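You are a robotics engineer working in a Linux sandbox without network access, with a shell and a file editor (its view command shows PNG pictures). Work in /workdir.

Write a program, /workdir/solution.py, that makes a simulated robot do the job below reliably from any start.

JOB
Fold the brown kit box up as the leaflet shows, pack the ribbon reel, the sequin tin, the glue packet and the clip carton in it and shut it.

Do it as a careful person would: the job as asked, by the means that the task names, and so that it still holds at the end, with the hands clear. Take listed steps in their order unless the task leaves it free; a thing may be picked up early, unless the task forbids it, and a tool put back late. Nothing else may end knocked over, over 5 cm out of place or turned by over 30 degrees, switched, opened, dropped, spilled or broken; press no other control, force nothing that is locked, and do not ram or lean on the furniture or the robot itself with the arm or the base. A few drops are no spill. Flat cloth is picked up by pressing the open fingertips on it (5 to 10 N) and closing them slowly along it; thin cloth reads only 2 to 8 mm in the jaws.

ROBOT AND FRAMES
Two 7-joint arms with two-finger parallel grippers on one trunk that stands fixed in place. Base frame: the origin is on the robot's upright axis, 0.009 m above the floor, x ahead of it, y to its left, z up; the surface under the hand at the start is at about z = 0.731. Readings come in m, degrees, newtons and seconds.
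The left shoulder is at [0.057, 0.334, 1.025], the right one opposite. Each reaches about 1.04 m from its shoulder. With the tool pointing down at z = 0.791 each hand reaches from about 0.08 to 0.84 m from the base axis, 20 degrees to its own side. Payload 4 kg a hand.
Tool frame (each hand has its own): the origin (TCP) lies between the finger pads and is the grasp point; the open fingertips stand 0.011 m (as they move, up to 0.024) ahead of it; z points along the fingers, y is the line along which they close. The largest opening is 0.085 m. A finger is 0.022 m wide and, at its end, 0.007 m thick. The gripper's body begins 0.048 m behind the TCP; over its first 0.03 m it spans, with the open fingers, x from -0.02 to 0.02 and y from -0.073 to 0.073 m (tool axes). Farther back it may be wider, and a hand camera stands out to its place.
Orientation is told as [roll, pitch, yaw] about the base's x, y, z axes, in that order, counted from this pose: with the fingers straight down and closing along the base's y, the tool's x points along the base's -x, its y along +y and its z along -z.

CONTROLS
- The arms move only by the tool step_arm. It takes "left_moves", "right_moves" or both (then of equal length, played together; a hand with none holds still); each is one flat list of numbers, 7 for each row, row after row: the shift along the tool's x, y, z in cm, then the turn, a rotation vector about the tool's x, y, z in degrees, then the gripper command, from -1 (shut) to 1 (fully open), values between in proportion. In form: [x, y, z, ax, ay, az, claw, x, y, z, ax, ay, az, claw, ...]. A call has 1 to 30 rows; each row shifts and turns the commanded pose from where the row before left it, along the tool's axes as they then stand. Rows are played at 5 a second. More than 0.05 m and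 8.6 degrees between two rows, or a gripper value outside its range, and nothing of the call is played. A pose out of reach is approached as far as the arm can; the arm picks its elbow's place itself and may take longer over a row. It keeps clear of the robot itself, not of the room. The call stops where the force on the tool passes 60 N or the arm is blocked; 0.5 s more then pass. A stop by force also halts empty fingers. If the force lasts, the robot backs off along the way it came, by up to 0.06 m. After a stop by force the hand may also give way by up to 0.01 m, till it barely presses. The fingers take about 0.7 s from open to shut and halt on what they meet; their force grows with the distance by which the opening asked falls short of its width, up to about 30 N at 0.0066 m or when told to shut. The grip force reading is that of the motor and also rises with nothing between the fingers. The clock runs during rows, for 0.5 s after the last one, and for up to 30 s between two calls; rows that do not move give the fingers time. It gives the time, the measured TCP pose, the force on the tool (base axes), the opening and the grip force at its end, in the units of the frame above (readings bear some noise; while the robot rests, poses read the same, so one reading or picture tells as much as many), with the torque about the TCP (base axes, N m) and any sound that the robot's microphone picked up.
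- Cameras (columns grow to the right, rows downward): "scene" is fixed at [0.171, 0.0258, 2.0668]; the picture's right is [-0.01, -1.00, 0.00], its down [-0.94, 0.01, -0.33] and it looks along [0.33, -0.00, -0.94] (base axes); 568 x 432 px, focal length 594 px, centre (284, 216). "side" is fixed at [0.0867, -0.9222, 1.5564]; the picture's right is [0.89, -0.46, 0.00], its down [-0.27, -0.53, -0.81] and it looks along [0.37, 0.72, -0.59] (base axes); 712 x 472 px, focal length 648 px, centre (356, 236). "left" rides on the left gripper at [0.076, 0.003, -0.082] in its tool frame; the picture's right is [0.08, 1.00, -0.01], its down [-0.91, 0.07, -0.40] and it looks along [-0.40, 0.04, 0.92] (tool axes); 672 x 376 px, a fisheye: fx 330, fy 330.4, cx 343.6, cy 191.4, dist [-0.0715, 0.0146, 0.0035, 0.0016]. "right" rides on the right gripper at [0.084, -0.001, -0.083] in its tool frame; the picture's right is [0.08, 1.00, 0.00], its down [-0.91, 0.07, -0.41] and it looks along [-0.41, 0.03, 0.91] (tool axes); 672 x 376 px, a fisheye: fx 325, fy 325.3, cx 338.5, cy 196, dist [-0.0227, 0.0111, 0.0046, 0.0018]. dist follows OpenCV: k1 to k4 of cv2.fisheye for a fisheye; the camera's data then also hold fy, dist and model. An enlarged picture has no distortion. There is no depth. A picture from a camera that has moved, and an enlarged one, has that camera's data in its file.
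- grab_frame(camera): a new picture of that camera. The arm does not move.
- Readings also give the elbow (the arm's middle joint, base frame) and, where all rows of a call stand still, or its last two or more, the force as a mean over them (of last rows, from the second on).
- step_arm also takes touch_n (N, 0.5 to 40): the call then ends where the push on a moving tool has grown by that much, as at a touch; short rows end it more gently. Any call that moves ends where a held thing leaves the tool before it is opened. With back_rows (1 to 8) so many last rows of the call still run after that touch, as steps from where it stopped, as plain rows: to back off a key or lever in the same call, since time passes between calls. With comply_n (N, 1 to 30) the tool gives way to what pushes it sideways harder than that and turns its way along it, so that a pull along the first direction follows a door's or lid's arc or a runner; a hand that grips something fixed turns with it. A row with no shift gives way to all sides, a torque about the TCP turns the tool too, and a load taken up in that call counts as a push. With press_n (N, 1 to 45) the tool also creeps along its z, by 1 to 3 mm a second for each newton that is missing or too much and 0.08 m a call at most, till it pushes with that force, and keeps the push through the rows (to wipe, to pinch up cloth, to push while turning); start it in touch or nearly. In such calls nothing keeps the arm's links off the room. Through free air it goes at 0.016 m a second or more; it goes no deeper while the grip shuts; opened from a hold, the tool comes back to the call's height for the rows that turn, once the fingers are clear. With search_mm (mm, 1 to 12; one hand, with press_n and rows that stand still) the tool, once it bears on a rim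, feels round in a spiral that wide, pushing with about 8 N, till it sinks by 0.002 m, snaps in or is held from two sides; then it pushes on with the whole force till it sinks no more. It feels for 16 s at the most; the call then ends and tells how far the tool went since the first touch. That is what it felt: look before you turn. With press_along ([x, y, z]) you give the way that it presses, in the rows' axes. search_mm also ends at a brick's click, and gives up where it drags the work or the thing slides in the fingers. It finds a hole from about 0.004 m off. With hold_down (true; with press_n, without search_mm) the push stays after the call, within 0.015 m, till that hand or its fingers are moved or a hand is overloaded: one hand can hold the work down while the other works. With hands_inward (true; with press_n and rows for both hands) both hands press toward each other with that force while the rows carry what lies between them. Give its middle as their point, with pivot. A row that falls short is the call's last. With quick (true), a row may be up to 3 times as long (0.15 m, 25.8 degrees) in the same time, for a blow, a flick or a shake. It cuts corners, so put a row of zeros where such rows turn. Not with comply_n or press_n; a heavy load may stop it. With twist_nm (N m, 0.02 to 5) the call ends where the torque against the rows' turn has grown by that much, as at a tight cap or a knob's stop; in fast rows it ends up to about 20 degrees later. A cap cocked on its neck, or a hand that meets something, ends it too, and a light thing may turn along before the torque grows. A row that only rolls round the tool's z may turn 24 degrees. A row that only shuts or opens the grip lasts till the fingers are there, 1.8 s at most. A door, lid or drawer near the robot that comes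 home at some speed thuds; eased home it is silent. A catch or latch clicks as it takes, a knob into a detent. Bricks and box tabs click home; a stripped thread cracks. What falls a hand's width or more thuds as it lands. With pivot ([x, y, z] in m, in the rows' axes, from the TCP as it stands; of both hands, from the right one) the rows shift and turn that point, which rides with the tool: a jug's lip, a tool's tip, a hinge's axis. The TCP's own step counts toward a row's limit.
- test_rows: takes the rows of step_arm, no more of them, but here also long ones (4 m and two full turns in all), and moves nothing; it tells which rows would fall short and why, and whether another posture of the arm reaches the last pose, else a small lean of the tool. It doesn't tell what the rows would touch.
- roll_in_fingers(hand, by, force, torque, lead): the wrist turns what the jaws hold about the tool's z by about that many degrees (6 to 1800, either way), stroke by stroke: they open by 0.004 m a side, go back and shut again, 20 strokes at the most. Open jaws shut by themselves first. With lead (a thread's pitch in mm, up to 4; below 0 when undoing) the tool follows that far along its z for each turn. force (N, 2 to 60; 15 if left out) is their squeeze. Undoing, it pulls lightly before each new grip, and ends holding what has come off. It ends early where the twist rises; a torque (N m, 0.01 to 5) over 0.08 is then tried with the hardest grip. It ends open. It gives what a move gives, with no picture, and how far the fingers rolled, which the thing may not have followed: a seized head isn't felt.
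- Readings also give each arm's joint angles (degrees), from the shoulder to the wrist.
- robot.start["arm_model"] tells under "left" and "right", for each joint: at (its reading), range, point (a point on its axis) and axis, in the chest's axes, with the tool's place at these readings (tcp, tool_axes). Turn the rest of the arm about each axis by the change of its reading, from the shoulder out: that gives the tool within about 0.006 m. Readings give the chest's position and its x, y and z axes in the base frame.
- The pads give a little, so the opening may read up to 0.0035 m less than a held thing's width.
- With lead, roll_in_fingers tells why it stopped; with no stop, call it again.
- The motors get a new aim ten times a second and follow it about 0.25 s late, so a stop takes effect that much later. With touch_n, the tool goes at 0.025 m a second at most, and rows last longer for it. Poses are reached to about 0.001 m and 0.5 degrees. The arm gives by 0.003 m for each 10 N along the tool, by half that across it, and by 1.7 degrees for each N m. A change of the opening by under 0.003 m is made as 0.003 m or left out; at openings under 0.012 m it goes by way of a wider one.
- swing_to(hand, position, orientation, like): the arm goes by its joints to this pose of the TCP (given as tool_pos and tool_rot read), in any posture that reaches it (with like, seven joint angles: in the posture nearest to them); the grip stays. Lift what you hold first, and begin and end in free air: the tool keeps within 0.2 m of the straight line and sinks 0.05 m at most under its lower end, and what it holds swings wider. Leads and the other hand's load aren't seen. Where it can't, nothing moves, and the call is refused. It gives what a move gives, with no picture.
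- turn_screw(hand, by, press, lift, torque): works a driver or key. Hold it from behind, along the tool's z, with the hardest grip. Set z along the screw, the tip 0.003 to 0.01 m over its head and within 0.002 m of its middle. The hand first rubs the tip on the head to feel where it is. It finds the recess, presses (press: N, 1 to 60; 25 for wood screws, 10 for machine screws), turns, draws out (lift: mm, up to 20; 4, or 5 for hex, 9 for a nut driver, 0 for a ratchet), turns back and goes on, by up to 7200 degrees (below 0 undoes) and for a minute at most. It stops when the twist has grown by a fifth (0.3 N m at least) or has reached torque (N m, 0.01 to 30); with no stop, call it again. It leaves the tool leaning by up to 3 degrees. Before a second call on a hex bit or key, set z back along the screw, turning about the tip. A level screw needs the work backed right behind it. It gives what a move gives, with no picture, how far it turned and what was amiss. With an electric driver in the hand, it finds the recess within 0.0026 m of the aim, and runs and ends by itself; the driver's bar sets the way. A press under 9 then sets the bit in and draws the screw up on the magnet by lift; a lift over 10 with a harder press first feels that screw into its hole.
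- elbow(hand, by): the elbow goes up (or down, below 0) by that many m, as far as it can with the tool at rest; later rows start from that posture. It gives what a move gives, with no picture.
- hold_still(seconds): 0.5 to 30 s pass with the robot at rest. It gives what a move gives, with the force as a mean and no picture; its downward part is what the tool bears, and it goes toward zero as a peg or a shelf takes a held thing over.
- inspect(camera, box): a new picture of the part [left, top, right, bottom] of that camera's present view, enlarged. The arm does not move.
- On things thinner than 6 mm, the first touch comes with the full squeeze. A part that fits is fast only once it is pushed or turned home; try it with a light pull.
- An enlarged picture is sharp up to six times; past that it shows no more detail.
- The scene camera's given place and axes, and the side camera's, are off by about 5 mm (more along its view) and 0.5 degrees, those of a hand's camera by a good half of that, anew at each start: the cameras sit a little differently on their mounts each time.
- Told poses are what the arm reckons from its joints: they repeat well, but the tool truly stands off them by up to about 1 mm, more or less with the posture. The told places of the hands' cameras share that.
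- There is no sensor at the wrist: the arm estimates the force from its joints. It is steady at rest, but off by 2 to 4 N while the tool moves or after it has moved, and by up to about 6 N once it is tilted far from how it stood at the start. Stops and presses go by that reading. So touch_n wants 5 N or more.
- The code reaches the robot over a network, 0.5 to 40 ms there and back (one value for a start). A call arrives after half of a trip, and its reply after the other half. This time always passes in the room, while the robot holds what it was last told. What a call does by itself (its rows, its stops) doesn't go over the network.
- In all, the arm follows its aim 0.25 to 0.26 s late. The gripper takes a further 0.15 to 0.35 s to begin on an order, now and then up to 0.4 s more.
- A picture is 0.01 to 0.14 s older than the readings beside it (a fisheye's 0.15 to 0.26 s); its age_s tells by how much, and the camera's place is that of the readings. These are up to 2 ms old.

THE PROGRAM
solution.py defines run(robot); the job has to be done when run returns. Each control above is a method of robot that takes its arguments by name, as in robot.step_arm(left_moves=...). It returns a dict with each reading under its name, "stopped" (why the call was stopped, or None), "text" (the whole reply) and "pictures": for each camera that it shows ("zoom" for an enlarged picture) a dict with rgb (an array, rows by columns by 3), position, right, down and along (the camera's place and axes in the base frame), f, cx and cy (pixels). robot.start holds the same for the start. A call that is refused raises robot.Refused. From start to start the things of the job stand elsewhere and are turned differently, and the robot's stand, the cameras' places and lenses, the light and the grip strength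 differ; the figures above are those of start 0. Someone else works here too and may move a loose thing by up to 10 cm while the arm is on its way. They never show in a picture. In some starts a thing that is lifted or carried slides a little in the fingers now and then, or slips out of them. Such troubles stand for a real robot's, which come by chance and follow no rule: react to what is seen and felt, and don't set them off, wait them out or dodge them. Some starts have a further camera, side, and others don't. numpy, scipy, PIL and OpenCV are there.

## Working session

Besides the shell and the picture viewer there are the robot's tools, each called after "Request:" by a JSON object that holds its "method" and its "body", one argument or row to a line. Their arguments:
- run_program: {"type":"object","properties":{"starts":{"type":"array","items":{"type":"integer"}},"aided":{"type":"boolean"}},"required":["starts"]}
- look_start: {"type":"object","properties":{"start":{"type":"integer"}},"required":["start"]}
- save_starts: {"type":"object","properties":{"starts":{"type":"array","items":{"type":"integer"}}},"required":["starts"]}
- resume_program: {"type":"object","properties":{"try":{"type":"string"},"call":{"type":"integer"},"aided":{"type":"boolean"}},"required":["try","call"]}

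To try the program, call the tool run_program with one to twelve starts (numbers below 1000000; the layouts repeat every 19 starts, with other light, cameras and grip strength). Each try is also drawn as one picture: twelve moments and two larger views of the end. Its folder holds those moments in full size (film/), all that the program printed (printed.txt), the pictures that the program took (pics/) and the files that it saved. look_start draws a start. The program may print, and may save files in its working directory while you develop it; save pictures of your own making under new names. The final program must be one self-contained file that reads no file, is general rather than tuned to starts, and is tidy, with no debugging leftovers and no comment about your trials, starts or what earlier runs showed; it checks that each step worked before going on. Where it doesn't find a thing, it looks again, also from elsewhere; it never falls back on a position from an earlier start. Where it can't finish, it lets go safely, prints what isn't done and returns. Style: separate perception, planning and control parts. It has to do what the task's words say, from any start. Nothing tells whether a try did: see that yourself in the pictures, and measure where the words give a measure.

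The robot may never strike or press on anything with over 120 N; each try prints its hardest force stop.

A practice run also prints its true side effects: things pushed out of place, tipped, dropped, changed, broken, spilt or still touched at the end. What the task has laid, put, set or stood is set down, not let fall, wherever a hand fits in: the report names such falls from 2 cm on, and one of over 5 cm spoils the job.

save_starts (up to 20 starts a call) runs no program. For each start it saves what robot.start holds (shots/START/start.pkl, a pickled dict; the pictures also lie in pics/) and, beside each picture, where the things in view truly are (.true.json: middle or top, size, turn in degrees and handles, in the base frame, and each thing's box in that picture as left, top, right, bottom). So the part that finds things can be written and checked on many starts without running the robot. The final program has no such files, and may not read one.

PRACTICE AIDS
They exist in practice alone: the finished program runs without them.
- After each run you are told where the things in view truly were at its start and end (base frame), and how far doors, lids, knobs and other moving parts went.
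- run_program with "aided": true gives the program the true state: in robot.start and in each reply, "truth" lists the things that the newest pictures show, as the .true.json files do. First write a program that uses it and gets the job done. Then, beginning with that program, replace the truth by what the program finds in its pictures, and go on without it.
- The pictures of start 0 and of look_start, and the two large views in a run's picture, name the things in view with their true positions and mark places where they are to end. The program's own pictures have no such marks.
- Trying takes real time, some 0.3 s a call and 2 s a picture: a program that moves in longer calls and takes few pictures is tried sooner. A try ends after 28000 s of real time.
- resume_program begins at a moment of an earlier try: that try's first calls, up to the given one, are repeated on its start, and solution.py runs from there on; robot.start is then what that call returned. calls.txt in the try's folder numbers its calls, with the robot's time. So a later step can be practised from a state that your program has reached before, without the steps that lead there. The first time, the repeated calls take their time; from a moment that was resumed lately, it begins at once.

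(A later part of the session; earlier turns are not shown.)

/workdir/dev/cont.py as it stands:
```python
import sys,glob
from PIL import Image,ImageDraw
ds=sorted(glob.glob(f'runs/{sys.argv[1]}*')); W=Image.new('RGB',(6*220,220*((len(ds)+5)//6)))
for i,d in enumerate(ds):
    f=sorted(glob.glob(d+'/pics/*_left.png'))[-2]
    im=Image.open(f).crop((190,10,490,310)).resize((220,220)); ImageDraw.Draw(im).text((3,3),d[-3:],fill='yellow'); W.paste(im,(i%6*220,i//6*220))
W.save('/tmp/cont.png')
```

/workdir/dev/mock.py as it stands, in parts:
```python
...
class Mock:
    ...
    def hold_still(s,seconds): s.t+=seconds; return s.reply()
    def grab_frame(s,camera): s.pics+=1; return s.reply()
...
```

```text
truly, at the start (base frame, m): brown kit box middle [0.571, 0.144, 0.742], turned 169.0 degrees; ribbon reel middle [0.495, 0.44, 0.749], turned -92.0 degrees; brown kit box inside top [0.571, 0.142, 0.743], turned 169.0 degrees; sequin tin middle [0.611, 0.382, 0.75], turned -69.0 degrees; glue packet middle [0.43, -0.262, 0.75], turned -115.0 degrees; clip carton middle [0.603, -0.318, 0.749], turned -106.0 degrees; brown kit box lid flap middle [0.51, -0.167, 0.742], turned to 0.0 degrees (shut 90.0, open 0.0); brown kit box lid middle [0.53, -0.068, 0.742], turned to 0.0 degrees (shut 90.0, open 0.0); brown kit box left lid wing middle [0.623, -0.09, 0.742], turned to 0.0 degrees (shut 90.0, open 0.0); brown kit box right lid wing middle [0.435, -0.053, 0.742], turned to 0.0 degrees (shut 90.0, open 0.0); brown kit box right front ear middle [0.489, 0.275, 0.742], turned to -0.0 degrees (shut 90.0, open 0.0); brown kit box back wall middle [0.55, 0.035, 0.742], turned to -0.0 degrees (shut 90.0, open 0.0); brown kit box left back ear middle [0.653, 0.016, 0.742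], turned to 0.0 degrees (shut 90.0, open 0.0); brown kit box inner wall middle [0.603, 0.306, 0.742], turned to 0.0 degrees (shut 90.0, open 0.0); brown kit box wall top middle [0.597, 0.28, 0.742], turned to -0.0 degrees (shut 90.0, open 0.0); brown kit box right back ear middle [0.446, 0.056, 0.742], turned to 0.0 degrees (shut 90.0, open 0.0)
truly, at the end (base frame, m): brown kit box middle [0.5, 0.129, 0.742], turned 178.0 degrees; ribbon reel middle [0.466, 0.149, 0.752], turned -62.0 degrees; brown kit box inside top [0.5, 0.127, 0.743], turned 178.0 degrees; sequin tin middle [0.531, 0.148, 0.753], turned -39.0 degrees; glue packet middle [0.47, 0.086, 0.753], turned -92.0 degrees; clip carton middle [0.53, 0.083, 0.752], turned -92.0 degrees; brown kit box wall top middle [0.503, 0.212, 0.79], turned to 91.3 degrees (shut 90.0, open 0.0); brown kit box front wall middle [0.503, 0.216, 0.766], turned to 89.4 degrees (shut 90.0, open 0.0); brown kit box inner wall middle [0.503, 0.208, 0.766], turned to 87.8 degrees (shut 90.0, open 0.0); brown kit box lid flap middle [0.503, 0.204, 0.764], turned to 84.9 degrees (shut 90.0, open 0.0); brown kit box left front ear middle [0.555, 0.21, 0.766], turned to 89.6 degrees (shut 90.0, open 0.0); brown kit box right front ear middle [0.451, 0.214, 0.766], turned to 89.6 degrees (shut 90.0, open 0.0); brown kit box lid middle [0.5, 0.122, 0.786], turned to 94.7 degrees (shut 90.0, open 0.0); brown kit box left side middle [0.582, 0.126, 0.766], turned to 89.6 degrees (shut 90.0, open 0.0); brown kit box left lid wing middle [0.574, 0.122, 0.768], turned to 97.8 degrees (shut 90.0, open 0.0); brown kit box right lid wing middle [0.426, 0.127, 0.768], turned to 98.8 degrees (shut 90.0, open 0.0)
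truly, parts that move: brown kit box lid flap turns from 90 (shut) to 0 (open) degrees: 0 at the start, 0 to 108.2 on the way, 84.9 at the end; brown kit box lid turns from 90 (shut) to 0 (open) degrees: 0 at the start, -0.1 to 94.8 on the way, 94.7 at the end; brown kit box left lid wing turns from 90 (shut) to 0 (open) degrees: 0 at the start, 0 to 165.3 on the way, 97.8 at the end; brown kit box right lid wing turns from 90 (shut) to 0 (open) degrees: 0 at the start, 0 to 166.9 on the way, 98.8 at the end; brown kit box right front ear turns from 90 (shut) to 0 (open) degrees: -0 at the start, -13.7 to 154.7 on the way, 89.6 at the end; brown kit box back wall turns from 90 (shut) to 0 (open) degrees: -0 at the start, -0.1 to 90.5 on the way, 87.6 at the end; brown kit box left back ear turns from 90 (shut) to 0 (open) degrees: 0 at the start, -11 to 152 on the way, 89.4 at the end; brown kit box inner wall turns from 90 (shut) to 0 (open) degrees: 0 at the start, 0 to 118.7 on the way, 87.8 at the end
The clip carton slipped out of the fingers.
The box is folded, packed and shut.

start 235: the program ran to its end; ended at 586 s after 323 calls; force stops 0; side effects: none; picture: runs/079_start235/film.png
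truly, at the start (base frame, m): brown kit box middle [0.478, 0.134, 0.743], turned 170.0 degrees; ribbon reel middle [0.378, 0.349, 0.751], turned -88.0 degrees; brown kit box inside top [0.478, 0.132, 0.744], turned 170.0 degrees; sequin tin middle [0.514, 0.401, 0.751], turned -102.0 degrees; glue packet middle [0.433, -0.349, 0.752], turned -99.0 degrees; clip carton middle [0.496, -0.291, 0.75], turned -112.0 degrees; brown kit box lid flap middle [0.422, -0.179, 0.743], turned to 0.0 degrees (shut 90.0, open 0.0); brown kit box lid middle [0.44, -0.079, 0.743], turned to 0.0 degrees (shut 90.0, open 0.0); brown kit box inner wall middle [0.507, 0.296, 0.743], turned to 0.0 degrees (shut 90.0, open 0.0); brown kit box wall top middle [0.502, 0.27, 0.743], turned to -0.0 degrees (shut 90.0, open 0.0); brown kit box left lid wing middle [0.534, -0.099, 0.743], turned to 0.0 degrees (shut 90.0, open 0.0); brown kit box right lid wing middle [0.345, -0.066, 0.743], turned to 0.0 degrees (shut 90.0, open 0.0); brown kit box front wall middle [0.497, 0.243, 0.743], turned to -0.0 degrees (shut 90.0, open 0.0); brown kit box right front ear middle [0.394, 0.263, 0.743], turned to -0.0 degrees (shut 90.0, open 0.0); brown kit box left front ear middle [0.602, 0.226, 0.743], turned to -0.0 degrees (shut 90.0, open 0.0); brown kit box back wall middle [0.459, 0.025, 0.743], turned to -0.0 degrees (shut 90.0, open 0.0)
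truly, at the end (base frame, m): brown kit box middle [0.478, 0.14, 0.743], turned 170.0 degrees; ribbon reel middle [0.449, 0.166, 0.754], turned -58.0 degrees; brown kit box inside top [0.478, 0.138, 0.744], turned 170.0 degrees; sequin tin middle [0.512, 0.156, 0.754], turned -73.0 degrees; glue packet middle [0.441, 0.102, 0.755], turned -100.0 degrees; clip carton middle [0.5, 0.09, 0.753], turned -100.0 degrees; brown kit box wall top middle [0.493, 0.222, 0.791], turned to 90.8 degrees (shut 90.0, open 0.0); brown kit box front wall middle [0.493, 0.225, 0.767], turned to 89.4 degrees (shut 90.0, open 0.0); brown kit box inner wall middle [0.492, 0.218, 0.767], turned to 88.4 degrees (shut 90.0, open 0.0); brown kit box lid flap middle [0.491, 0.214, 0.765], turned to 84.9 degrees (shut 90.0, open 0.0); brown kit box right front ear middle [0.441, 0.231, 0.767], turned to 89.6 degrees (shut 90.0, open 0.0); brown kit box left front ear middle [0.544, 0.213, 0.767], turned to 89.6 degrees (shut 90.0, open 0.0); brown kit box lid middle [0.477, 0.133, 0.787], turned to 94.7 degrees (shut 90.0, open 0.0); brown kit box right side middle [0.398, 0.154, 0.767], turned to 89.6 degrees (shut 90.0, open 0.0); brown kit box right lid wing middle [0.404, 0.148, 0.769], turned to 97.3 degrees (shut 90.0, open 0.0); brown kit box left lid wing middle [0.551, 0.122, 0.769], turned to 97.9 degrees (shut 90.0, open 0.0)
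truly, parts that move: brown kit box lid flap turns from 90 (shut) to 0 (open) degrees: 0 at the start, 0 to 108.3 on the way, 84.9 at the end; brown kit box lid turns from 90 (shut) to 0 (open) degrees: 0 at the start, -0.1 to 94.7 on the way, 94.7 at the end; brown kit box inner wall turns from 90 (shut) to 0 (open) degrees: 0 at the start, 0 to 117.9 on the way, 88.4 at the end; brown kit box wall top turns from 90 (shut) to 0 (open) degrees: -0 at the start, -0.1 to 91.6 on the way, 90.8 at the end; brown kit box left lid wing turns from 90 (shut) to 0 (open) degrees: 0 at the start, 0 to 165.5 on the way, 97.9 at the end; brown kit box right lid wing turns from 90 (shut) to 0 (open) degrees: 0 at the start, 0 to 164.5 on the way, 97.3 at the end; brown kit box front wall turns from 90 (shut) to 0 (open) degrees: -0 at the start, -0.1 to 91.5 on the way, 89.4 at the end; brown kit box right front ear turns from 90 (shut) to 0 (open) degrees: -0 at the start, -12.6 to 153.9 on the way, 89.6 at the end
The box is folded, packed and shut.

start 236: the program ran to its end; ended at 696 s after 407 calls; force stops 0; side effects: none; picture: runs/079_start236/film.png
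truly, at the start (base frame, m): brown kit box middle [0.495, 0.039, 0.74], turned 172.0 degrees; ribbon reel middle [0.504, 0.297, 0.748], turned -71.0 degrees; brown kit box inside top [0.494, 0.037, 0.742], turned 172.0 degrees; sequin tin middle [0.57, 0.335, 0.749], turned -51.0 degrees; glue packet middle [0.51, -0.346, 0.749], turned -110.0 degrees; clip carton middle [0.681, -0.387, 0.748], turned -143.0 degrees; brown kit box lid flap middle [0.453, -0.276, 0.74], turned to 0.0 degrees (shut 90.0, open 0.0); brown kit box lid middle [0.466, -0.176, 0.74], turned to -0.0 degrees (shut 90.0, open 0.0); brown kit box left lid wing middle [0.56, -0.192, 0.74], turned to 0.0 degrees (shut 90.0, open 0.0); brown kit box right lid wing middle [0.371, -0.166, 0.74], turned to 0.0 degrees (shut 90.0, open 0.0); brown kit box right front ear middle [0.405, 0.164, 0.74], turned to -0.0 degrees (shut 90.0, open 0.0); brown kit box front wall middle [0.509, 0.148, 0.74], turned to -0.0 degrees (shut 90.0, open 0.0); brown kit box wall top middle [0.513, 0.175, 0.74], turned to -0.0 degrees (shut 90.0, open 0.0); brown kit box back wall middle [0.48, -0.071, 0.74], turned to -0.0 degrees (shut 90.0, open 0.0); brown kit box inner wall middle [0.517, 0.202, 0.74], turned to 0.0 degrees (shut 90.0, open 0.0); brown kit box right side middle [0.39, 0.053, 0.74], turned to -0.0 degrees (shut 90.0, open 0.0)
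truly, at the end (base frame, m): brown kit box middle [0.558, 0.067, 0.74], turned 178.0 degrees; ribbon reel middle [0.525, 0.089, 0.751], turned -71.0 degrees; brown kit box inside top [0.558, 0.065, 0.742], turned 178.0 degrees; sequin tin middle [0.588, 0.087, 0.752], turned -21.0 degrees; glue packet middle [0.529, 0.024, 0.752], turned -91.0 degrees; clip carton middle [0.589, 0.02, 0.751], turned -92.0 degrees; brown kit box wall top middle [0.561, 0.15, 0.788], turned to 91.7 degrees (shut 90.0, open 0.0); brown kit box front wall middle [0.561, 0.153, 0.765], turned to 89.4 degrees (shut 90.0, open 0.0); brown kit box inner wall middle [0.561, 0.146, 0.765], turned to 87.4 degrees (shut 90.0, open 0.0); brown kit box lid flap middle [0.56, 0.142, 0.762], turned to 85.2 degrees (shut 90.0, open 0.0); brown kit box left front ear middle [0.613, 0.149, 0.765], turned to 89.6 degrees (shut 90.0, open 0.0); brown kit box lid middle [0.558, 0.06, 0.785], turned to 94.5 degrees (shut 90.0, open 0.0); brown kit box right lid wing middle [0.484, 0.064, 0.767], turned to 98.9 degrees (shut 90.0, open 0.0); brown kit box left lid wing middle [0.633, 0.06, 0.767], turned to 97.6 degrees (shut 90.0, open 0.0); brown kit box left side middle [0.64, 0.064, 0.765], turned to 89.6 degrees (shut 90.0, open 0.0); brown kit box right side middle [0.477, 0.069, 0.765], turned to 89.6 degrees (shut 90.0, open 0.0)
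truly, parts that move: brown kit box lid flap turns from 90 (shut) to 0 (open) degrees: 0 at the start, 0 to 110.9 on the way, 85.2 at the end; brown kit box lid turns from 90 (shut) to 0 (open) degrees: -0 at the start, -0.1 to 94.5 on the way, 94.5 at the end; brown kit box left lid wing turns from 90 (shut) to 0 (open) degrees: 0 at the start, 0 to 165 on the way, 97.6 at the end; brown kit box right lid wing turns from 90 (shut) to 0 (open) degrees: 0 at the start, 0 to 167 on the way, 98.9 at the end; brown kit box right front ear turns from 90 (shut) to 0 (open) degrees: -0 at the start, -13.8 to 154.1 on the way, 89.6 at the end; brown kit box front wall turns from 90 (shut) to 0 (open) degrees: -0 at the start, -0.1 to 90.9 on the way, 89.4 at the end; brown kit box wall top turns from 90 (shut) to 0 (open) degrees: -0 at the start, -0 to 92.6 on the way, 91.7 at the end; brown kit box back wall turns from 90 (shut) to 0 (open) degrees: -0 at the start, -0.5 to 90.5 on the way, 87.8 at the end
Could not fold the ears: the near front ear caught on something.
Could not fold the ears: the near front ear caught on something.
The box is folded, packed and shut.

start 243: the program ran to its end; ended at 622 s after 358 calls; force stops 0; side effects: none; picture: runs/079_start243/film.png
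truly, at the start (base frame, m): brown kit box middle [0.503, 0.014, 0.737], turned 154.0 degrees; ribbon reel middle [0.41, 0.281, 0.744], turned -83.0 degrees; brown kit box inside top [0.503, 0.012, 0.738], turned 154.0 degrees; sequin tin middle [0.52, 0.28, 0.746], turned -105.0 degrees; glue packet middle [0.389, -0.439, 0.745], turned -83.0 degrees; clip carton middle [0.532, -0.38, 0.744], turned -62.0 degrees; brown kit box left lid wing middle [0.495, -0.225, 0.737], turned to 0.0 degrees (shut 90.0, open 0.0); brown kit box left back ear middle [0.551, -0.131, 0.737], turned to 0.0 degrees (shut 90.0, open 0.0); brown kit box lid middle [0.41, -0.181, 0.737], turned to 0.0 degrees (shut 90.0, open 0.0); brown kit box back wall middle [0.455, -0.086, 0.737], turned to -0.0 degrees (shut 90.0, open 0.0); brown kit box lid flap middle [0.366, -0.272, 0.737], turned to 0.0 degrees (shut 90.0, open 0.0); brown kit box right lid wing middle [0.322, -0.143, 0.737], turned to 0.0 degrees (shut 90.0, open 0.0); brown kit box right front ear middle [0.457, 0.161, 0.737], turned to -0.0 degrees (shut 90.0, open 0.0); brown kit box left side middle [0.599, -0.032, 0.737], turned to 0.0 degrees (shut 90.0, open 0.0); brown kit box inner wall middle [0.575, 0.163, 0.737], turned to 0.0 degrees (shut 90.0, open 0.0); brown kit box wall top middle [0.563, 0.138, 0.737], turned to -0.0 degrees (shut 90.0, open 0.0)
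truly, at the end (base frame, m): brown kit box middle [0.504, 0.027, 0.737], turned 167.0 degrees; ribbon reel middle [0.477, 0.054, 0.747], turned -53.0 degrees; brown kit box inside top [0.504, 0.026, 0.738], turned 167.0 degrees; sequin tin middle [0.538, 0.04, 0.749], turned -76.0 degrees; glue packet middle [0.466, -0.008, 0.748], turned -103.0 degrees; clip carton middle [0.525, -0.023, 0.747], turned 77.0 degrees; brown kit box wall top middle [0.523, 0.109, 0.785], turned to 91.8 degrees (shut 90.0, open 0.0); brown kit box front wall middle [0.523, 0.112, 0.761], turned to 89.4 degrees (shut 90.0, open 0.0); brown kit box inner wall middle [0.522, 0.105, 0.761], turned to 87.4 degrees (shut 90.0, open 0.0); brown kit box lid flap middle [0.521, 0.101, 0.759], turned to 85.3 degrees (shut 90.0, open 0.0); brown kit box right front ear middle [0.471, 0.12, 0.761], turned to 89.6 degrees (shut 90.0, open 0.0); brown kit box left front ear middle [0.574, 0.097, 0.761], turned to 89.6 degrees (shut 90.0, open 0.0); brown kit box lid middle [0.502, 0.021, 0.782], turned to 94.5 degrees (shut 90.0, open 0.0); brown kit box right lid wing middle [0.43, 0.039, 0.763], turned to 98.0 degrees (shut 90.0, open 0.0); brown kit box right side middle [0.424, 0.045, 0.761], turned to 89.6 degrees (shut 90.0, open 0.0); brown kit box left lid wing middle [0.576, 0.006, 0.763], turned to 97.3 degrees (shut 90.0, open 0.0)
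truly, parts that move: brown kit box left lid wing turns from 90 (shut) to 0 (open) degrees: 0 at the start, 0 to 164.5 on the way, 97.3 at the end; brown kit box left back ear turns from 90 (shut) to 0 (open) degrees: 0 at the start, -9.9 to 151.6 on the way, 89.4 at the end; brown kit box lid turns from 90 (shut) to 0 (open) degrees: 0 at the start, -0.1 to 94.5 on the way, 94.5 at the end; brown kit box back wall turns from 90 (shut) to 0 (open) degrees: -0 at the start, -0.2 to 90.5 on the way, 87.9 at the end; brown kit box lid flap turns from 90 (shut) to 0 (open) degrees: 0 at the start, 0 to 106.6 on the way, 85.3 at the end; brown kit box right lid wing turns from 90 (shut) to 0 (open) degrees: 0 at the start, 0 to 166.3 on the way, 98 at the end; brown kit box right front ear turns from 90 (shut) to 0 (open) degrees: -0 at the start, -13.7 to 153.2 on the way, 89.6 at the end; brown kit box left side turns from 90 (shut) to 0 (open) degrees: 0 at the start, 0 to 139.3 on the way, 89.6 at the end
The box is folded, packed and shut.
```

```bash
cd /workdir && cmp solution.py runs/079_start236/solution.py && echo same; python3 dev/cont.py 079; awk '$2>115 && $2<235' runs/079_start236/calls.txt | awk '{printf "%s:%s:%s ",$1,$2,substr($4,1,4)}'; echo; ls runs/079_start236/pics | grep png | sed -n 15,45p | tr '\n' ' '; echo; ls runs/079_start232/pics | grep png | sed -n '40,$p' | sed 's/.png//' | tr '\n' ' '
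```

```text
same
69:115.8:step 70:116.9:hold 71:116.9:grab 72:118.9:step 73:120.0:step 74:126.7:step 75:129.2:hold 76:131.3:step 77:133.3:step 78:134.4:hold 79:134.4:grab 80:135.6:step 81:136.8:step 82:140.7:step 83:145.0:step 84:148.7:step 85:150.8:step 86:151.8:hold 87:151.9:grab 88:151.9:grab 89:152.9:step 90:154.6:step 91:155.7:step 92:157.3:step 93:159.6:step 94:160.5:step 95:161.5:hold 96:161.5:grab 97:161.6:grab 98:162.6:step 99:164.0:step 100:165.1:hold 101:165.1:grab 102:166.9:step 103:168.0:step 104:169.9:step 105:171.0:step 106:174.8:step 107:179.1:step 108:182.9:step 109:184.3:step 110:185.3:hold 111:185.4:grab 112:185.4:grab 113:187.0:step 114:188.7:step 115:189.8:step 116:191.2:step 117:193.4:step 118:194.4:step 119:195.4:hold 120:195.4:grab 121:195.5:grab 122:196.5:step 123:198.6:step 124:199.6:hold 125:199.6:grab 126:202.2:step 127:203.3:step 128:205.2:step 129:206.3:step 130:212.9:step 131:215.5:hold 132:217.4:step 133:218.7:step 134:219.8:hold 135:219.8:grab 136:222.2:step 137:223.6:step 138:225.5:step 139:226.5:hold 140:226.6:grab 141:229.1:step 142:230.2:step 143:231.6:step 144:232.7:step 
040_right.png 049_left.png 050_right.png 056_left.png 074_left.png 087_left.png 098_left.png 108_left.png 109_right.png 118_left.png 119_right.png 123_left.png 135_left.png 136_right.png 145_left.png 146_right.png 151_left.png 162_left.png 168_right.png 179_right.png 188_right.png 194_left.png 205_left.png 229_left.png 230_right.png 233_scene.png 236_left.png 237_right.png 245_left.png 246_right.png 255_left.png 
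224_right 232_left 233_right 238_right 252_right 264_right 276_right 281_right 292_right 300_right 303_scene 308_left 312_left 318_left 319_right 327_left 332_left 336_left 343_scene 348_left 352_left 357_left 358_right 366_left 368_scene 372_left 375_left 378_left 381_left 393_scene 398_left 402_left 408_left 409_right 416_left 422_right 426_right 434_left 435_right 443_right 448_right 452_right 458_left 459_right 466_right 471_left 476_right 495_left 496_right 
```

View /tmp/cont.png

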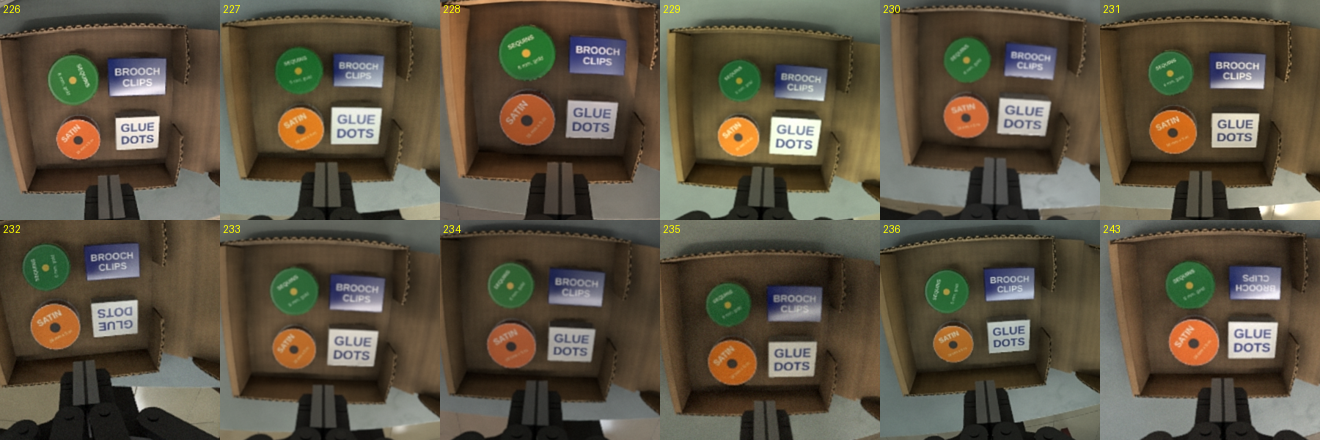

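View /workdir/runs/079_start232/film.png

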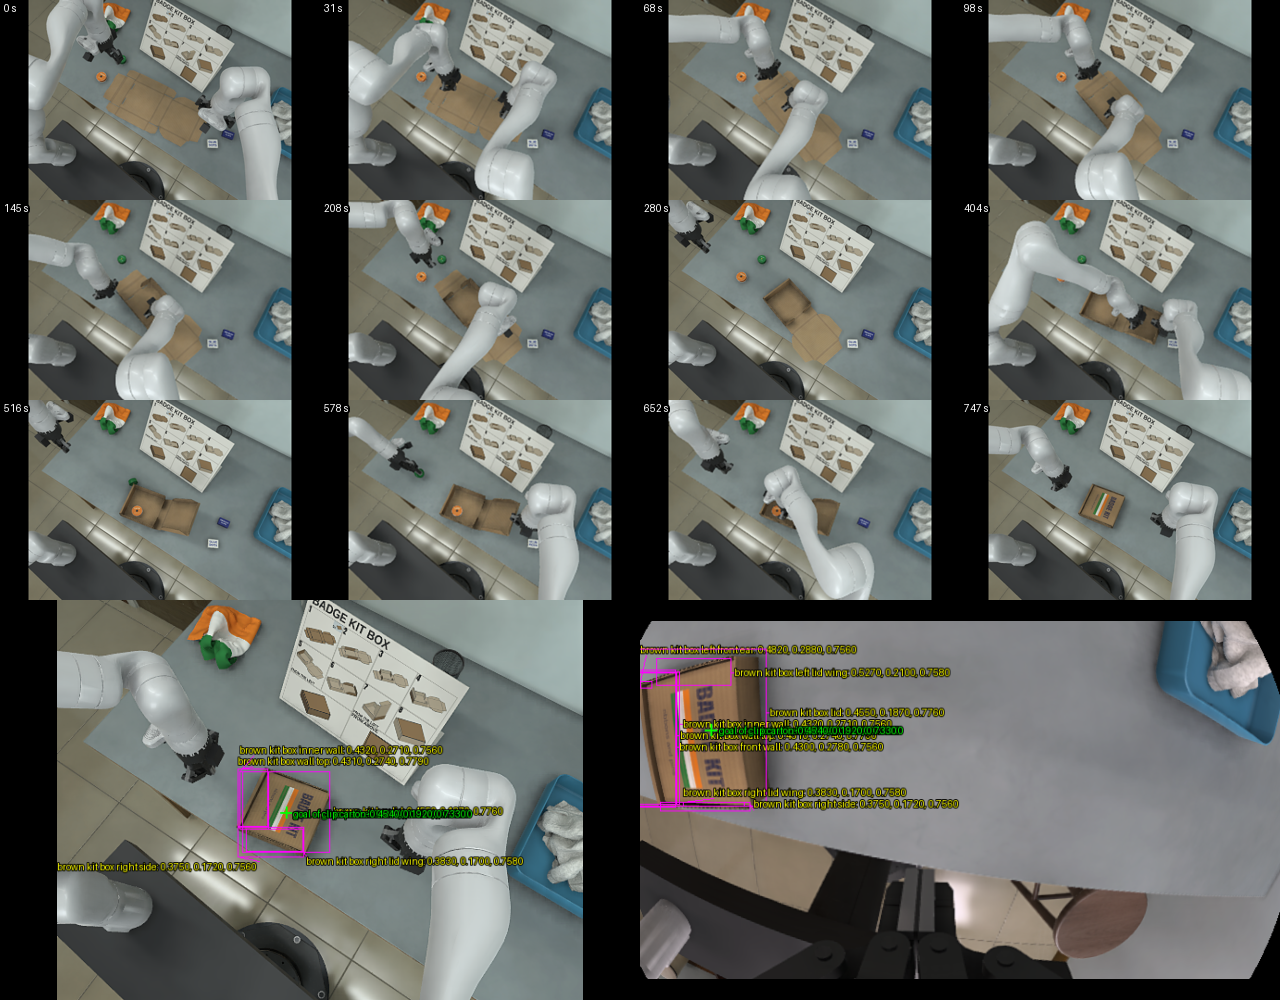

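```bash
cd /workdir && cp solution.py old/final_079.py && cat > solution.py <<'E'
def run(robot):
    s = robot.start
    print(s['stopped'])
    for k in ('left_tool_pos', 'left_tool_rot', 'left_wrist_force', 'left_joint angles', 'right_wrist_force'):
        print(k, s[k])
    r = robot.hold_still(seconds=0.6)
    print('rest', r['left_tool_pos'], r['left_wrist_force'], r['left_ft_torque'], r['right_wrist_force'])
    seen = {}
    for c in ('left', 'right', 'scene'):
        for t in robot.grab_frame(camera=c).get('truth', []):
            seen[str(t.get('name'))] = t
    for n, t in seen.items():
        if 'front ear' in n or 'right side' in n or n == 'brown kit box':
            print(str(t)[:330])
E
```

```text
(no output)
```

Request:
{"method": "resume_program", "body": {
  "try": "079_start236",
  "call": 82,
  "aided": true
}}

```text
start 236: the program ran to its end; ended at 142 s after 4 calls; force stops 0; side effects: kit box is still touched; kit box right front ear is still touched; picture: runs/080_start236/film.png
truly, at the start (base frame, m): brown kit box middle [0.495, 0.039, 0.74], turned 172.0 degrees; ribbon reel middle [0.504, 0.297, 0.748], turned -71.0 degrees; brown kit box inside top [0.494, 0.037, 0.742], turned 172.0 degrees; sequin tin middle [0.57, 0.335, 0.749], turned -51.0 degrees; glue packet middle [0.51, -0.346, 0.749], turned -110.0 degrees; clip carton middle [0.681, -0.387, 0.748], turned -143.0 degrees; brown kit box lid flap middle [0.453, -0.276, 0.74], turned to 0.0 degrees (shut 90.0, open 0.0); brown kit box lid middle [0.466, -0.176, 0.74], turned to -0.0 degrees (shut 90.0, open 0.0); brown kit box left lid wing middle [0.56, -0.192, 0.74], turned to 0.0 degrees (shut 90.0, open 0.0); brown kit box right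 lid wing middle [0.371, -0.166, 0.74], turned to 0.0 degrees (shut 90.0, open 0.0); brown kit box right front ear middle [0.405, 0.164, 0.74], turned to -0.0 degrees (shut 90.0, open 0.0); brown kit box front wall middle [0.509, 0.148, 0.74], turned to -0.0 degrees (shut 90.0, open 0.0); brown kit box wall top middle [0.513, 0.175, 0.74], turned to -0.0 degrees (shut 90.0, open 0.0); brown kit box back wall middle [0.48, -0.071, 0.74], turned to -0.0 degrees (shut 90.0, open 0.0); brown kit box inner wall middle [0.517, 0.202, 0.74], turned to 0.0 degrees (shut 90.0, open 0.0); brown kit box right side middle [0.39, 0.053, 0.74], turned to -0.0 degrees (shut 90.0, open 0.0)
truly, at the end (base frame, m): brown kit box middle [0.518, 0.026, 0.74], turned 159.0 degrees; ribbon reel middle [0.504, 0.297, 0.748], turned -71.0 degrees; brown kit box inside top [0.517, 0.024, 0.742], turned 159.0 degrees; sequin tin middle [0.57, 0.335, 0.749], turned -51.0 degrees; glue packet middle [0.51, -0.346, 0.749], turned -110.0 degrees; clip carton middle [0.681, -0.387, 0.748], turned -143.0 degrees; brown kit box right front ear middle [0.497, 0.151, 0.763], turned to 30.8 degrees (shut 90.0, open 0.0); brown kit box back wall middle [0.477, -0.077, 0.74], turned to 0.0 degrees (shut 90.0, open 0.0); brown kit box front wall middle [0.559, 0.129, 0.74], turned to -0.0 degrees (shut 90.0, open 0.0); brown kit box right side middle [0.444, 0.055, 0.765], turned to 93.7 degrees (shut 90.0, open 0.0); brown kit box wall top middle [0.569, 0.155, 0.74], turned to 1.2 degrees (shut 90.0, open 0.0); brown kit box inner wall middle [0.578, 0.18, 0.741], turned to 0.1 degrees (shut 90.0, open 0.0); brown kit box left side middle [0.6, -0.006, 0.764], turned to 74.8 degrees (shut 90.0,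 open 0.0); brown kit box right back ear middle [0.403, -0.047, 0.764], turned to -0.6 degrees (shut 90.0, open 0.0); brown kit box left back ear middle [0.56, -0.109, 0.763], turned to -0.6 degrees (shut 90.0, open 0.0); brown kit box left front ear middle [0.604, 0.083, 0.771], turned to 87.0 degrees (shut 90.0, open 0.0)
truly, parts that move: brown kit box lid flap turns from 90 (shut) to 0 (open) degrees: 0 at the start, 0 to 0 on the way, 0 at the end; brown kit box lid turns from 90 (shut) to 0 (open) degrees: -0 at the start, -0 to -0 on the way, -0 at the end; brown kit box left lid wing turns from 90 (shut) to 0 (open) degrees: 0 at the start, 0 to 0.1 on the way, 0.1 at the end; brown kit box right lid wing turns from 90 (shut) to 0 (open) degrees: 0 at the start, 0 to 0.1 on the way, 0.1 at the end; brown kit box right front ear turns from 90 (shut) to 0 (open) degrees: -0 at the start, -13.8 to 31.3 on the way, 30.8 at the end; brown kit box front wall turns from 90 (shut) to 0 (open) degrees: -0 at the start, -0 to -0 on the way, -0 at the end; brown kit box wall top turns from 90 (shut) to 0 (open) degrees: -0 at the start, -0 to 1.2 on the way, 1.2 at the end; brown kit box back wall turns from 90 (shut) to 0 (open) degrees: -0 at the start, -0 to -0 on the way, 0 at the end
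stopped in row 8 (left hand): the force on the tool changed by as much as was asked; the commanded pose now lies on the row's line, as far along as the tool got
left_tool_pos [0.491, 0.1657, 0.7723]
left_tool_rot [-4.5, 0.4, -105.6]
left_wrist_force [2.1, -0.3, 2.6]
left_joint angles [-1.1, 50.2, -35.9, 97.1, 35.7, 49.7, -125.4]
right_wrist_force [-0.8, 0.1, 3.8]
rest [0.4911, 0.1657, 0.7723] [-0.1, 0.0, 4.0] [-0.07, 0.01, 0.02] [-0.3, 1.6, 3.1]
{'name': 'brown kit box', 'centre': [0.518, 0.026, 0.74], 'size': [0.163, 0.173, 0.003], 'yaw': 159.0, 'tilt': 0, 'foot_top_z': [0.739, 0.742]}
{'name': 'brown kit box right front ear', 'centre': [0.497, 0.151, 0.763], 'handles': [[0.515, 0.165, 0.758]], 'moves': 'turns', 'axis': [-0.06, 0.02, -1.0], 'pivot': [0.474, 0.133, 0.765], 'now': 30.8, 'shut_open': [90.0, 0.0]}
{'name': 'brown kit box right side', 'centre': [0.444, 0.055, 0.765], 'moves': 'turns', 'axis': [0.37, 0.93, 0.0], 'pivot': [0.442, 0.056, 0.74], 'now': 93.7, 'shut_open': [90.0, 0.0]}
{'name': 'brown kit box left front ear', 'centre': [0.604, 0.083, 0.771], 'handles': [[0.582, 0.093, 0.768]], 'moves': 'turns', 'axis': [0.24, -0.1, 0.97], 'pivot': [0.63, 0.071, 0.764], 'now': 87.0, 'shut_open': [90.0, 0.0]}
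```

```bash
cd /workdir && cp old/final_079.py solution.py; ls runs/080_start236/pics | grep png | tail -4; python3 - <<'E'
import glob
from PIL import Image,ImageDraw
p='/workdir/runs/079_start236/pics/'
q=sorted(glob.glob('/workdir/runs/080_start236/pics/*.png'))[-3:]
fs=[p+'098_left.png',q[0],q[1],p+'108_left.png']
W=Image.new('RGB',(2*672,376*2))
for i,f in enumerate(fs):
    im=Image.open(f).resize((672,376)); ImageDraw.Draw(im).text((3,3),f.split('/')[-1],fill='yellow'); W.paste(im,(i%2*672,i//2*376))
W.save('/tmp/a.png')
E
sed -n 1,60p src/b_box.py
```

```text
105_left.png
106_right.png
107_scene.png
# ------------------------------------------------------------------------ the box and the hands
# The box's frame: origin under the middle of its base, u away from the robot, v toward the front wall.

CARD = 3.0
Panel = namedtuple('Panel', 'parent hinge outward outline')


def mirrored(half):
    return half + [(-u, v) for u, v in reversed(half)]


def end_panels(end, sign):
    """The side, its ears and the lid's wing at the near or the far end of the box."""
    panels = {
        'side': ('base', (81.5, 0), (1, 0), [(81.5, -82.5), (128.8, -82.5), (128.8, 82.5), (81.5, 82.5)]),
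        'front ear': (end + ' side', (81.5, 82.5), (0, 1),
                      [(84.5, 82.5), (126.7, 82.5), (126.7, 123.5), (116.7, 143), (84.5, 143)]),
        'back ear': (end + ' side', (81.5, -82.5), (0, -1),
                     [(84.5, -82.5), (126.7, -82.5), (126.7, -117.5), (117, -137), (84.5, -137)]),
        'wing': ('lid', (76.5, 0), (1, 0), [(76.5, -138.5), (85, -141.5), (91, -146), (99, -154), (108.5, -168),
                                            (116.3, -184), (116.3, -274), (76.5, -290)]),
    }
    return {f'{end} {name}': Panel(parent, *(np.multiply(part, [sign, 1]) for part in parts))
            for name, (parent, *parts) in panels.items()}


PANELS = {
    'base': Panel(None, (0, 0), (0, 1), mirrored([(81.5, -86.5), (81.5, 86.5)])),
    'front wall': Panel('base', (0, 86.5), (0, 1), mirrored([(82, 86.5), (82, 134.5)])),
    'wall top': Panel('front wall', (0, 134.5), (0, 1), mirrored([(78.5, 134.5), (78.5, 141)])),
    'inner wall': Panel('wall top', (0, 141), (0, 1),
                        mirrored([(78.5, 141), (75.5, 187), (62, 187), (61, 190), (29, 190), (28, 187)])),
    'back wall': Panel('base', (0, -86.5), (0, -1), mirrored([(81.5, -86.5), (81.5, -134.5)])),
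    'lid': Panel('back wall', (0, -134.5), (0, -1), mirrored([(77, -134.5), (77, -296.7)])),
    'flap': Panel('lid', (0, -296.7), (0, -1), mirrored([(71.5, -296.7), (60, -335.4)])),
    **end_panels('near', -1),
    **end_panels('far', 1),
}


def folded(name, points, angles):
    """Where points of a panel of the flat blank come to lie when the creases stand at these angles."""
    points = np.asarray(points, float)
    while name:
        panel = PANELS[name]
        if angles.get(name):
            hinge = np.array([*panel.hinge, CARD / 2])
            points = hinge + (points - hinge) @ turn(np.cross([*panel.outward, 0], UP), angles[name]).T
        name = panel.parent
    return points


def rim(outline, spacing=4):
    """Points along an outline, and the outward direction at each."""
    corners = np.array([(u, v, 0) for u, v in outline], float)
    following = np.roll(corners, -1, axis=0)
    sense = np.sign(np.cross(corners, following)[:, 2].sum())
    points, outward = [], []
    for start, end in zip(corners, following):
        length = np.linalg.norm(end - start)
```

View /tmp/a.png

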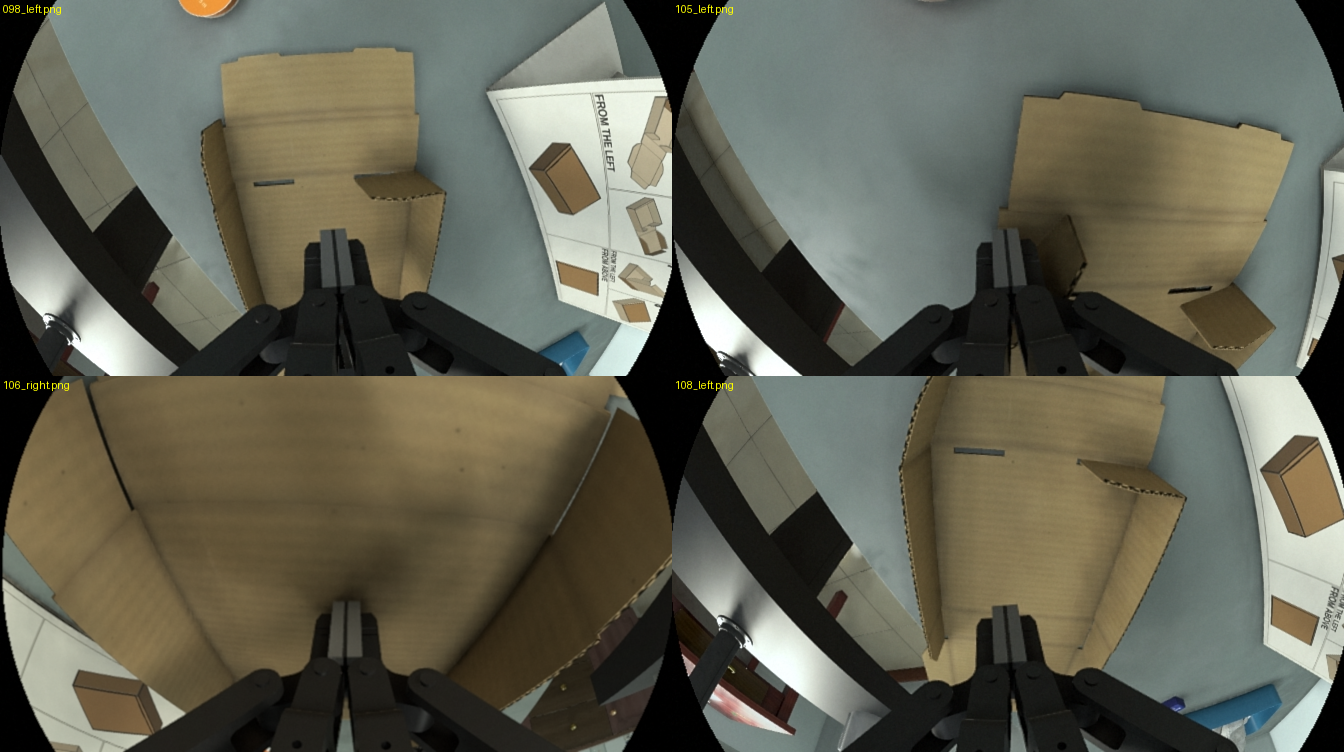

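```bash
cd /workdir && cmp solution.py runs/079_start236/solution.py && echo SAME && wc solution.py && awk 'length>120' solution.py | wc -l && grep -n -i -E "open\(|truth|debug|start [0-9]|trial|earlier run|imwrite|\.save\(" solution.py | head; python3 -c "import ast;ast.parse(open('solution.py').read());print('ok')"
```

```text
SAME
 1621  9457 80585 solution.py
0
425:                lambda trial: np.append(softened(misfit(trial, edges), reach / 3), (trial - first) / leeway),
ok
```

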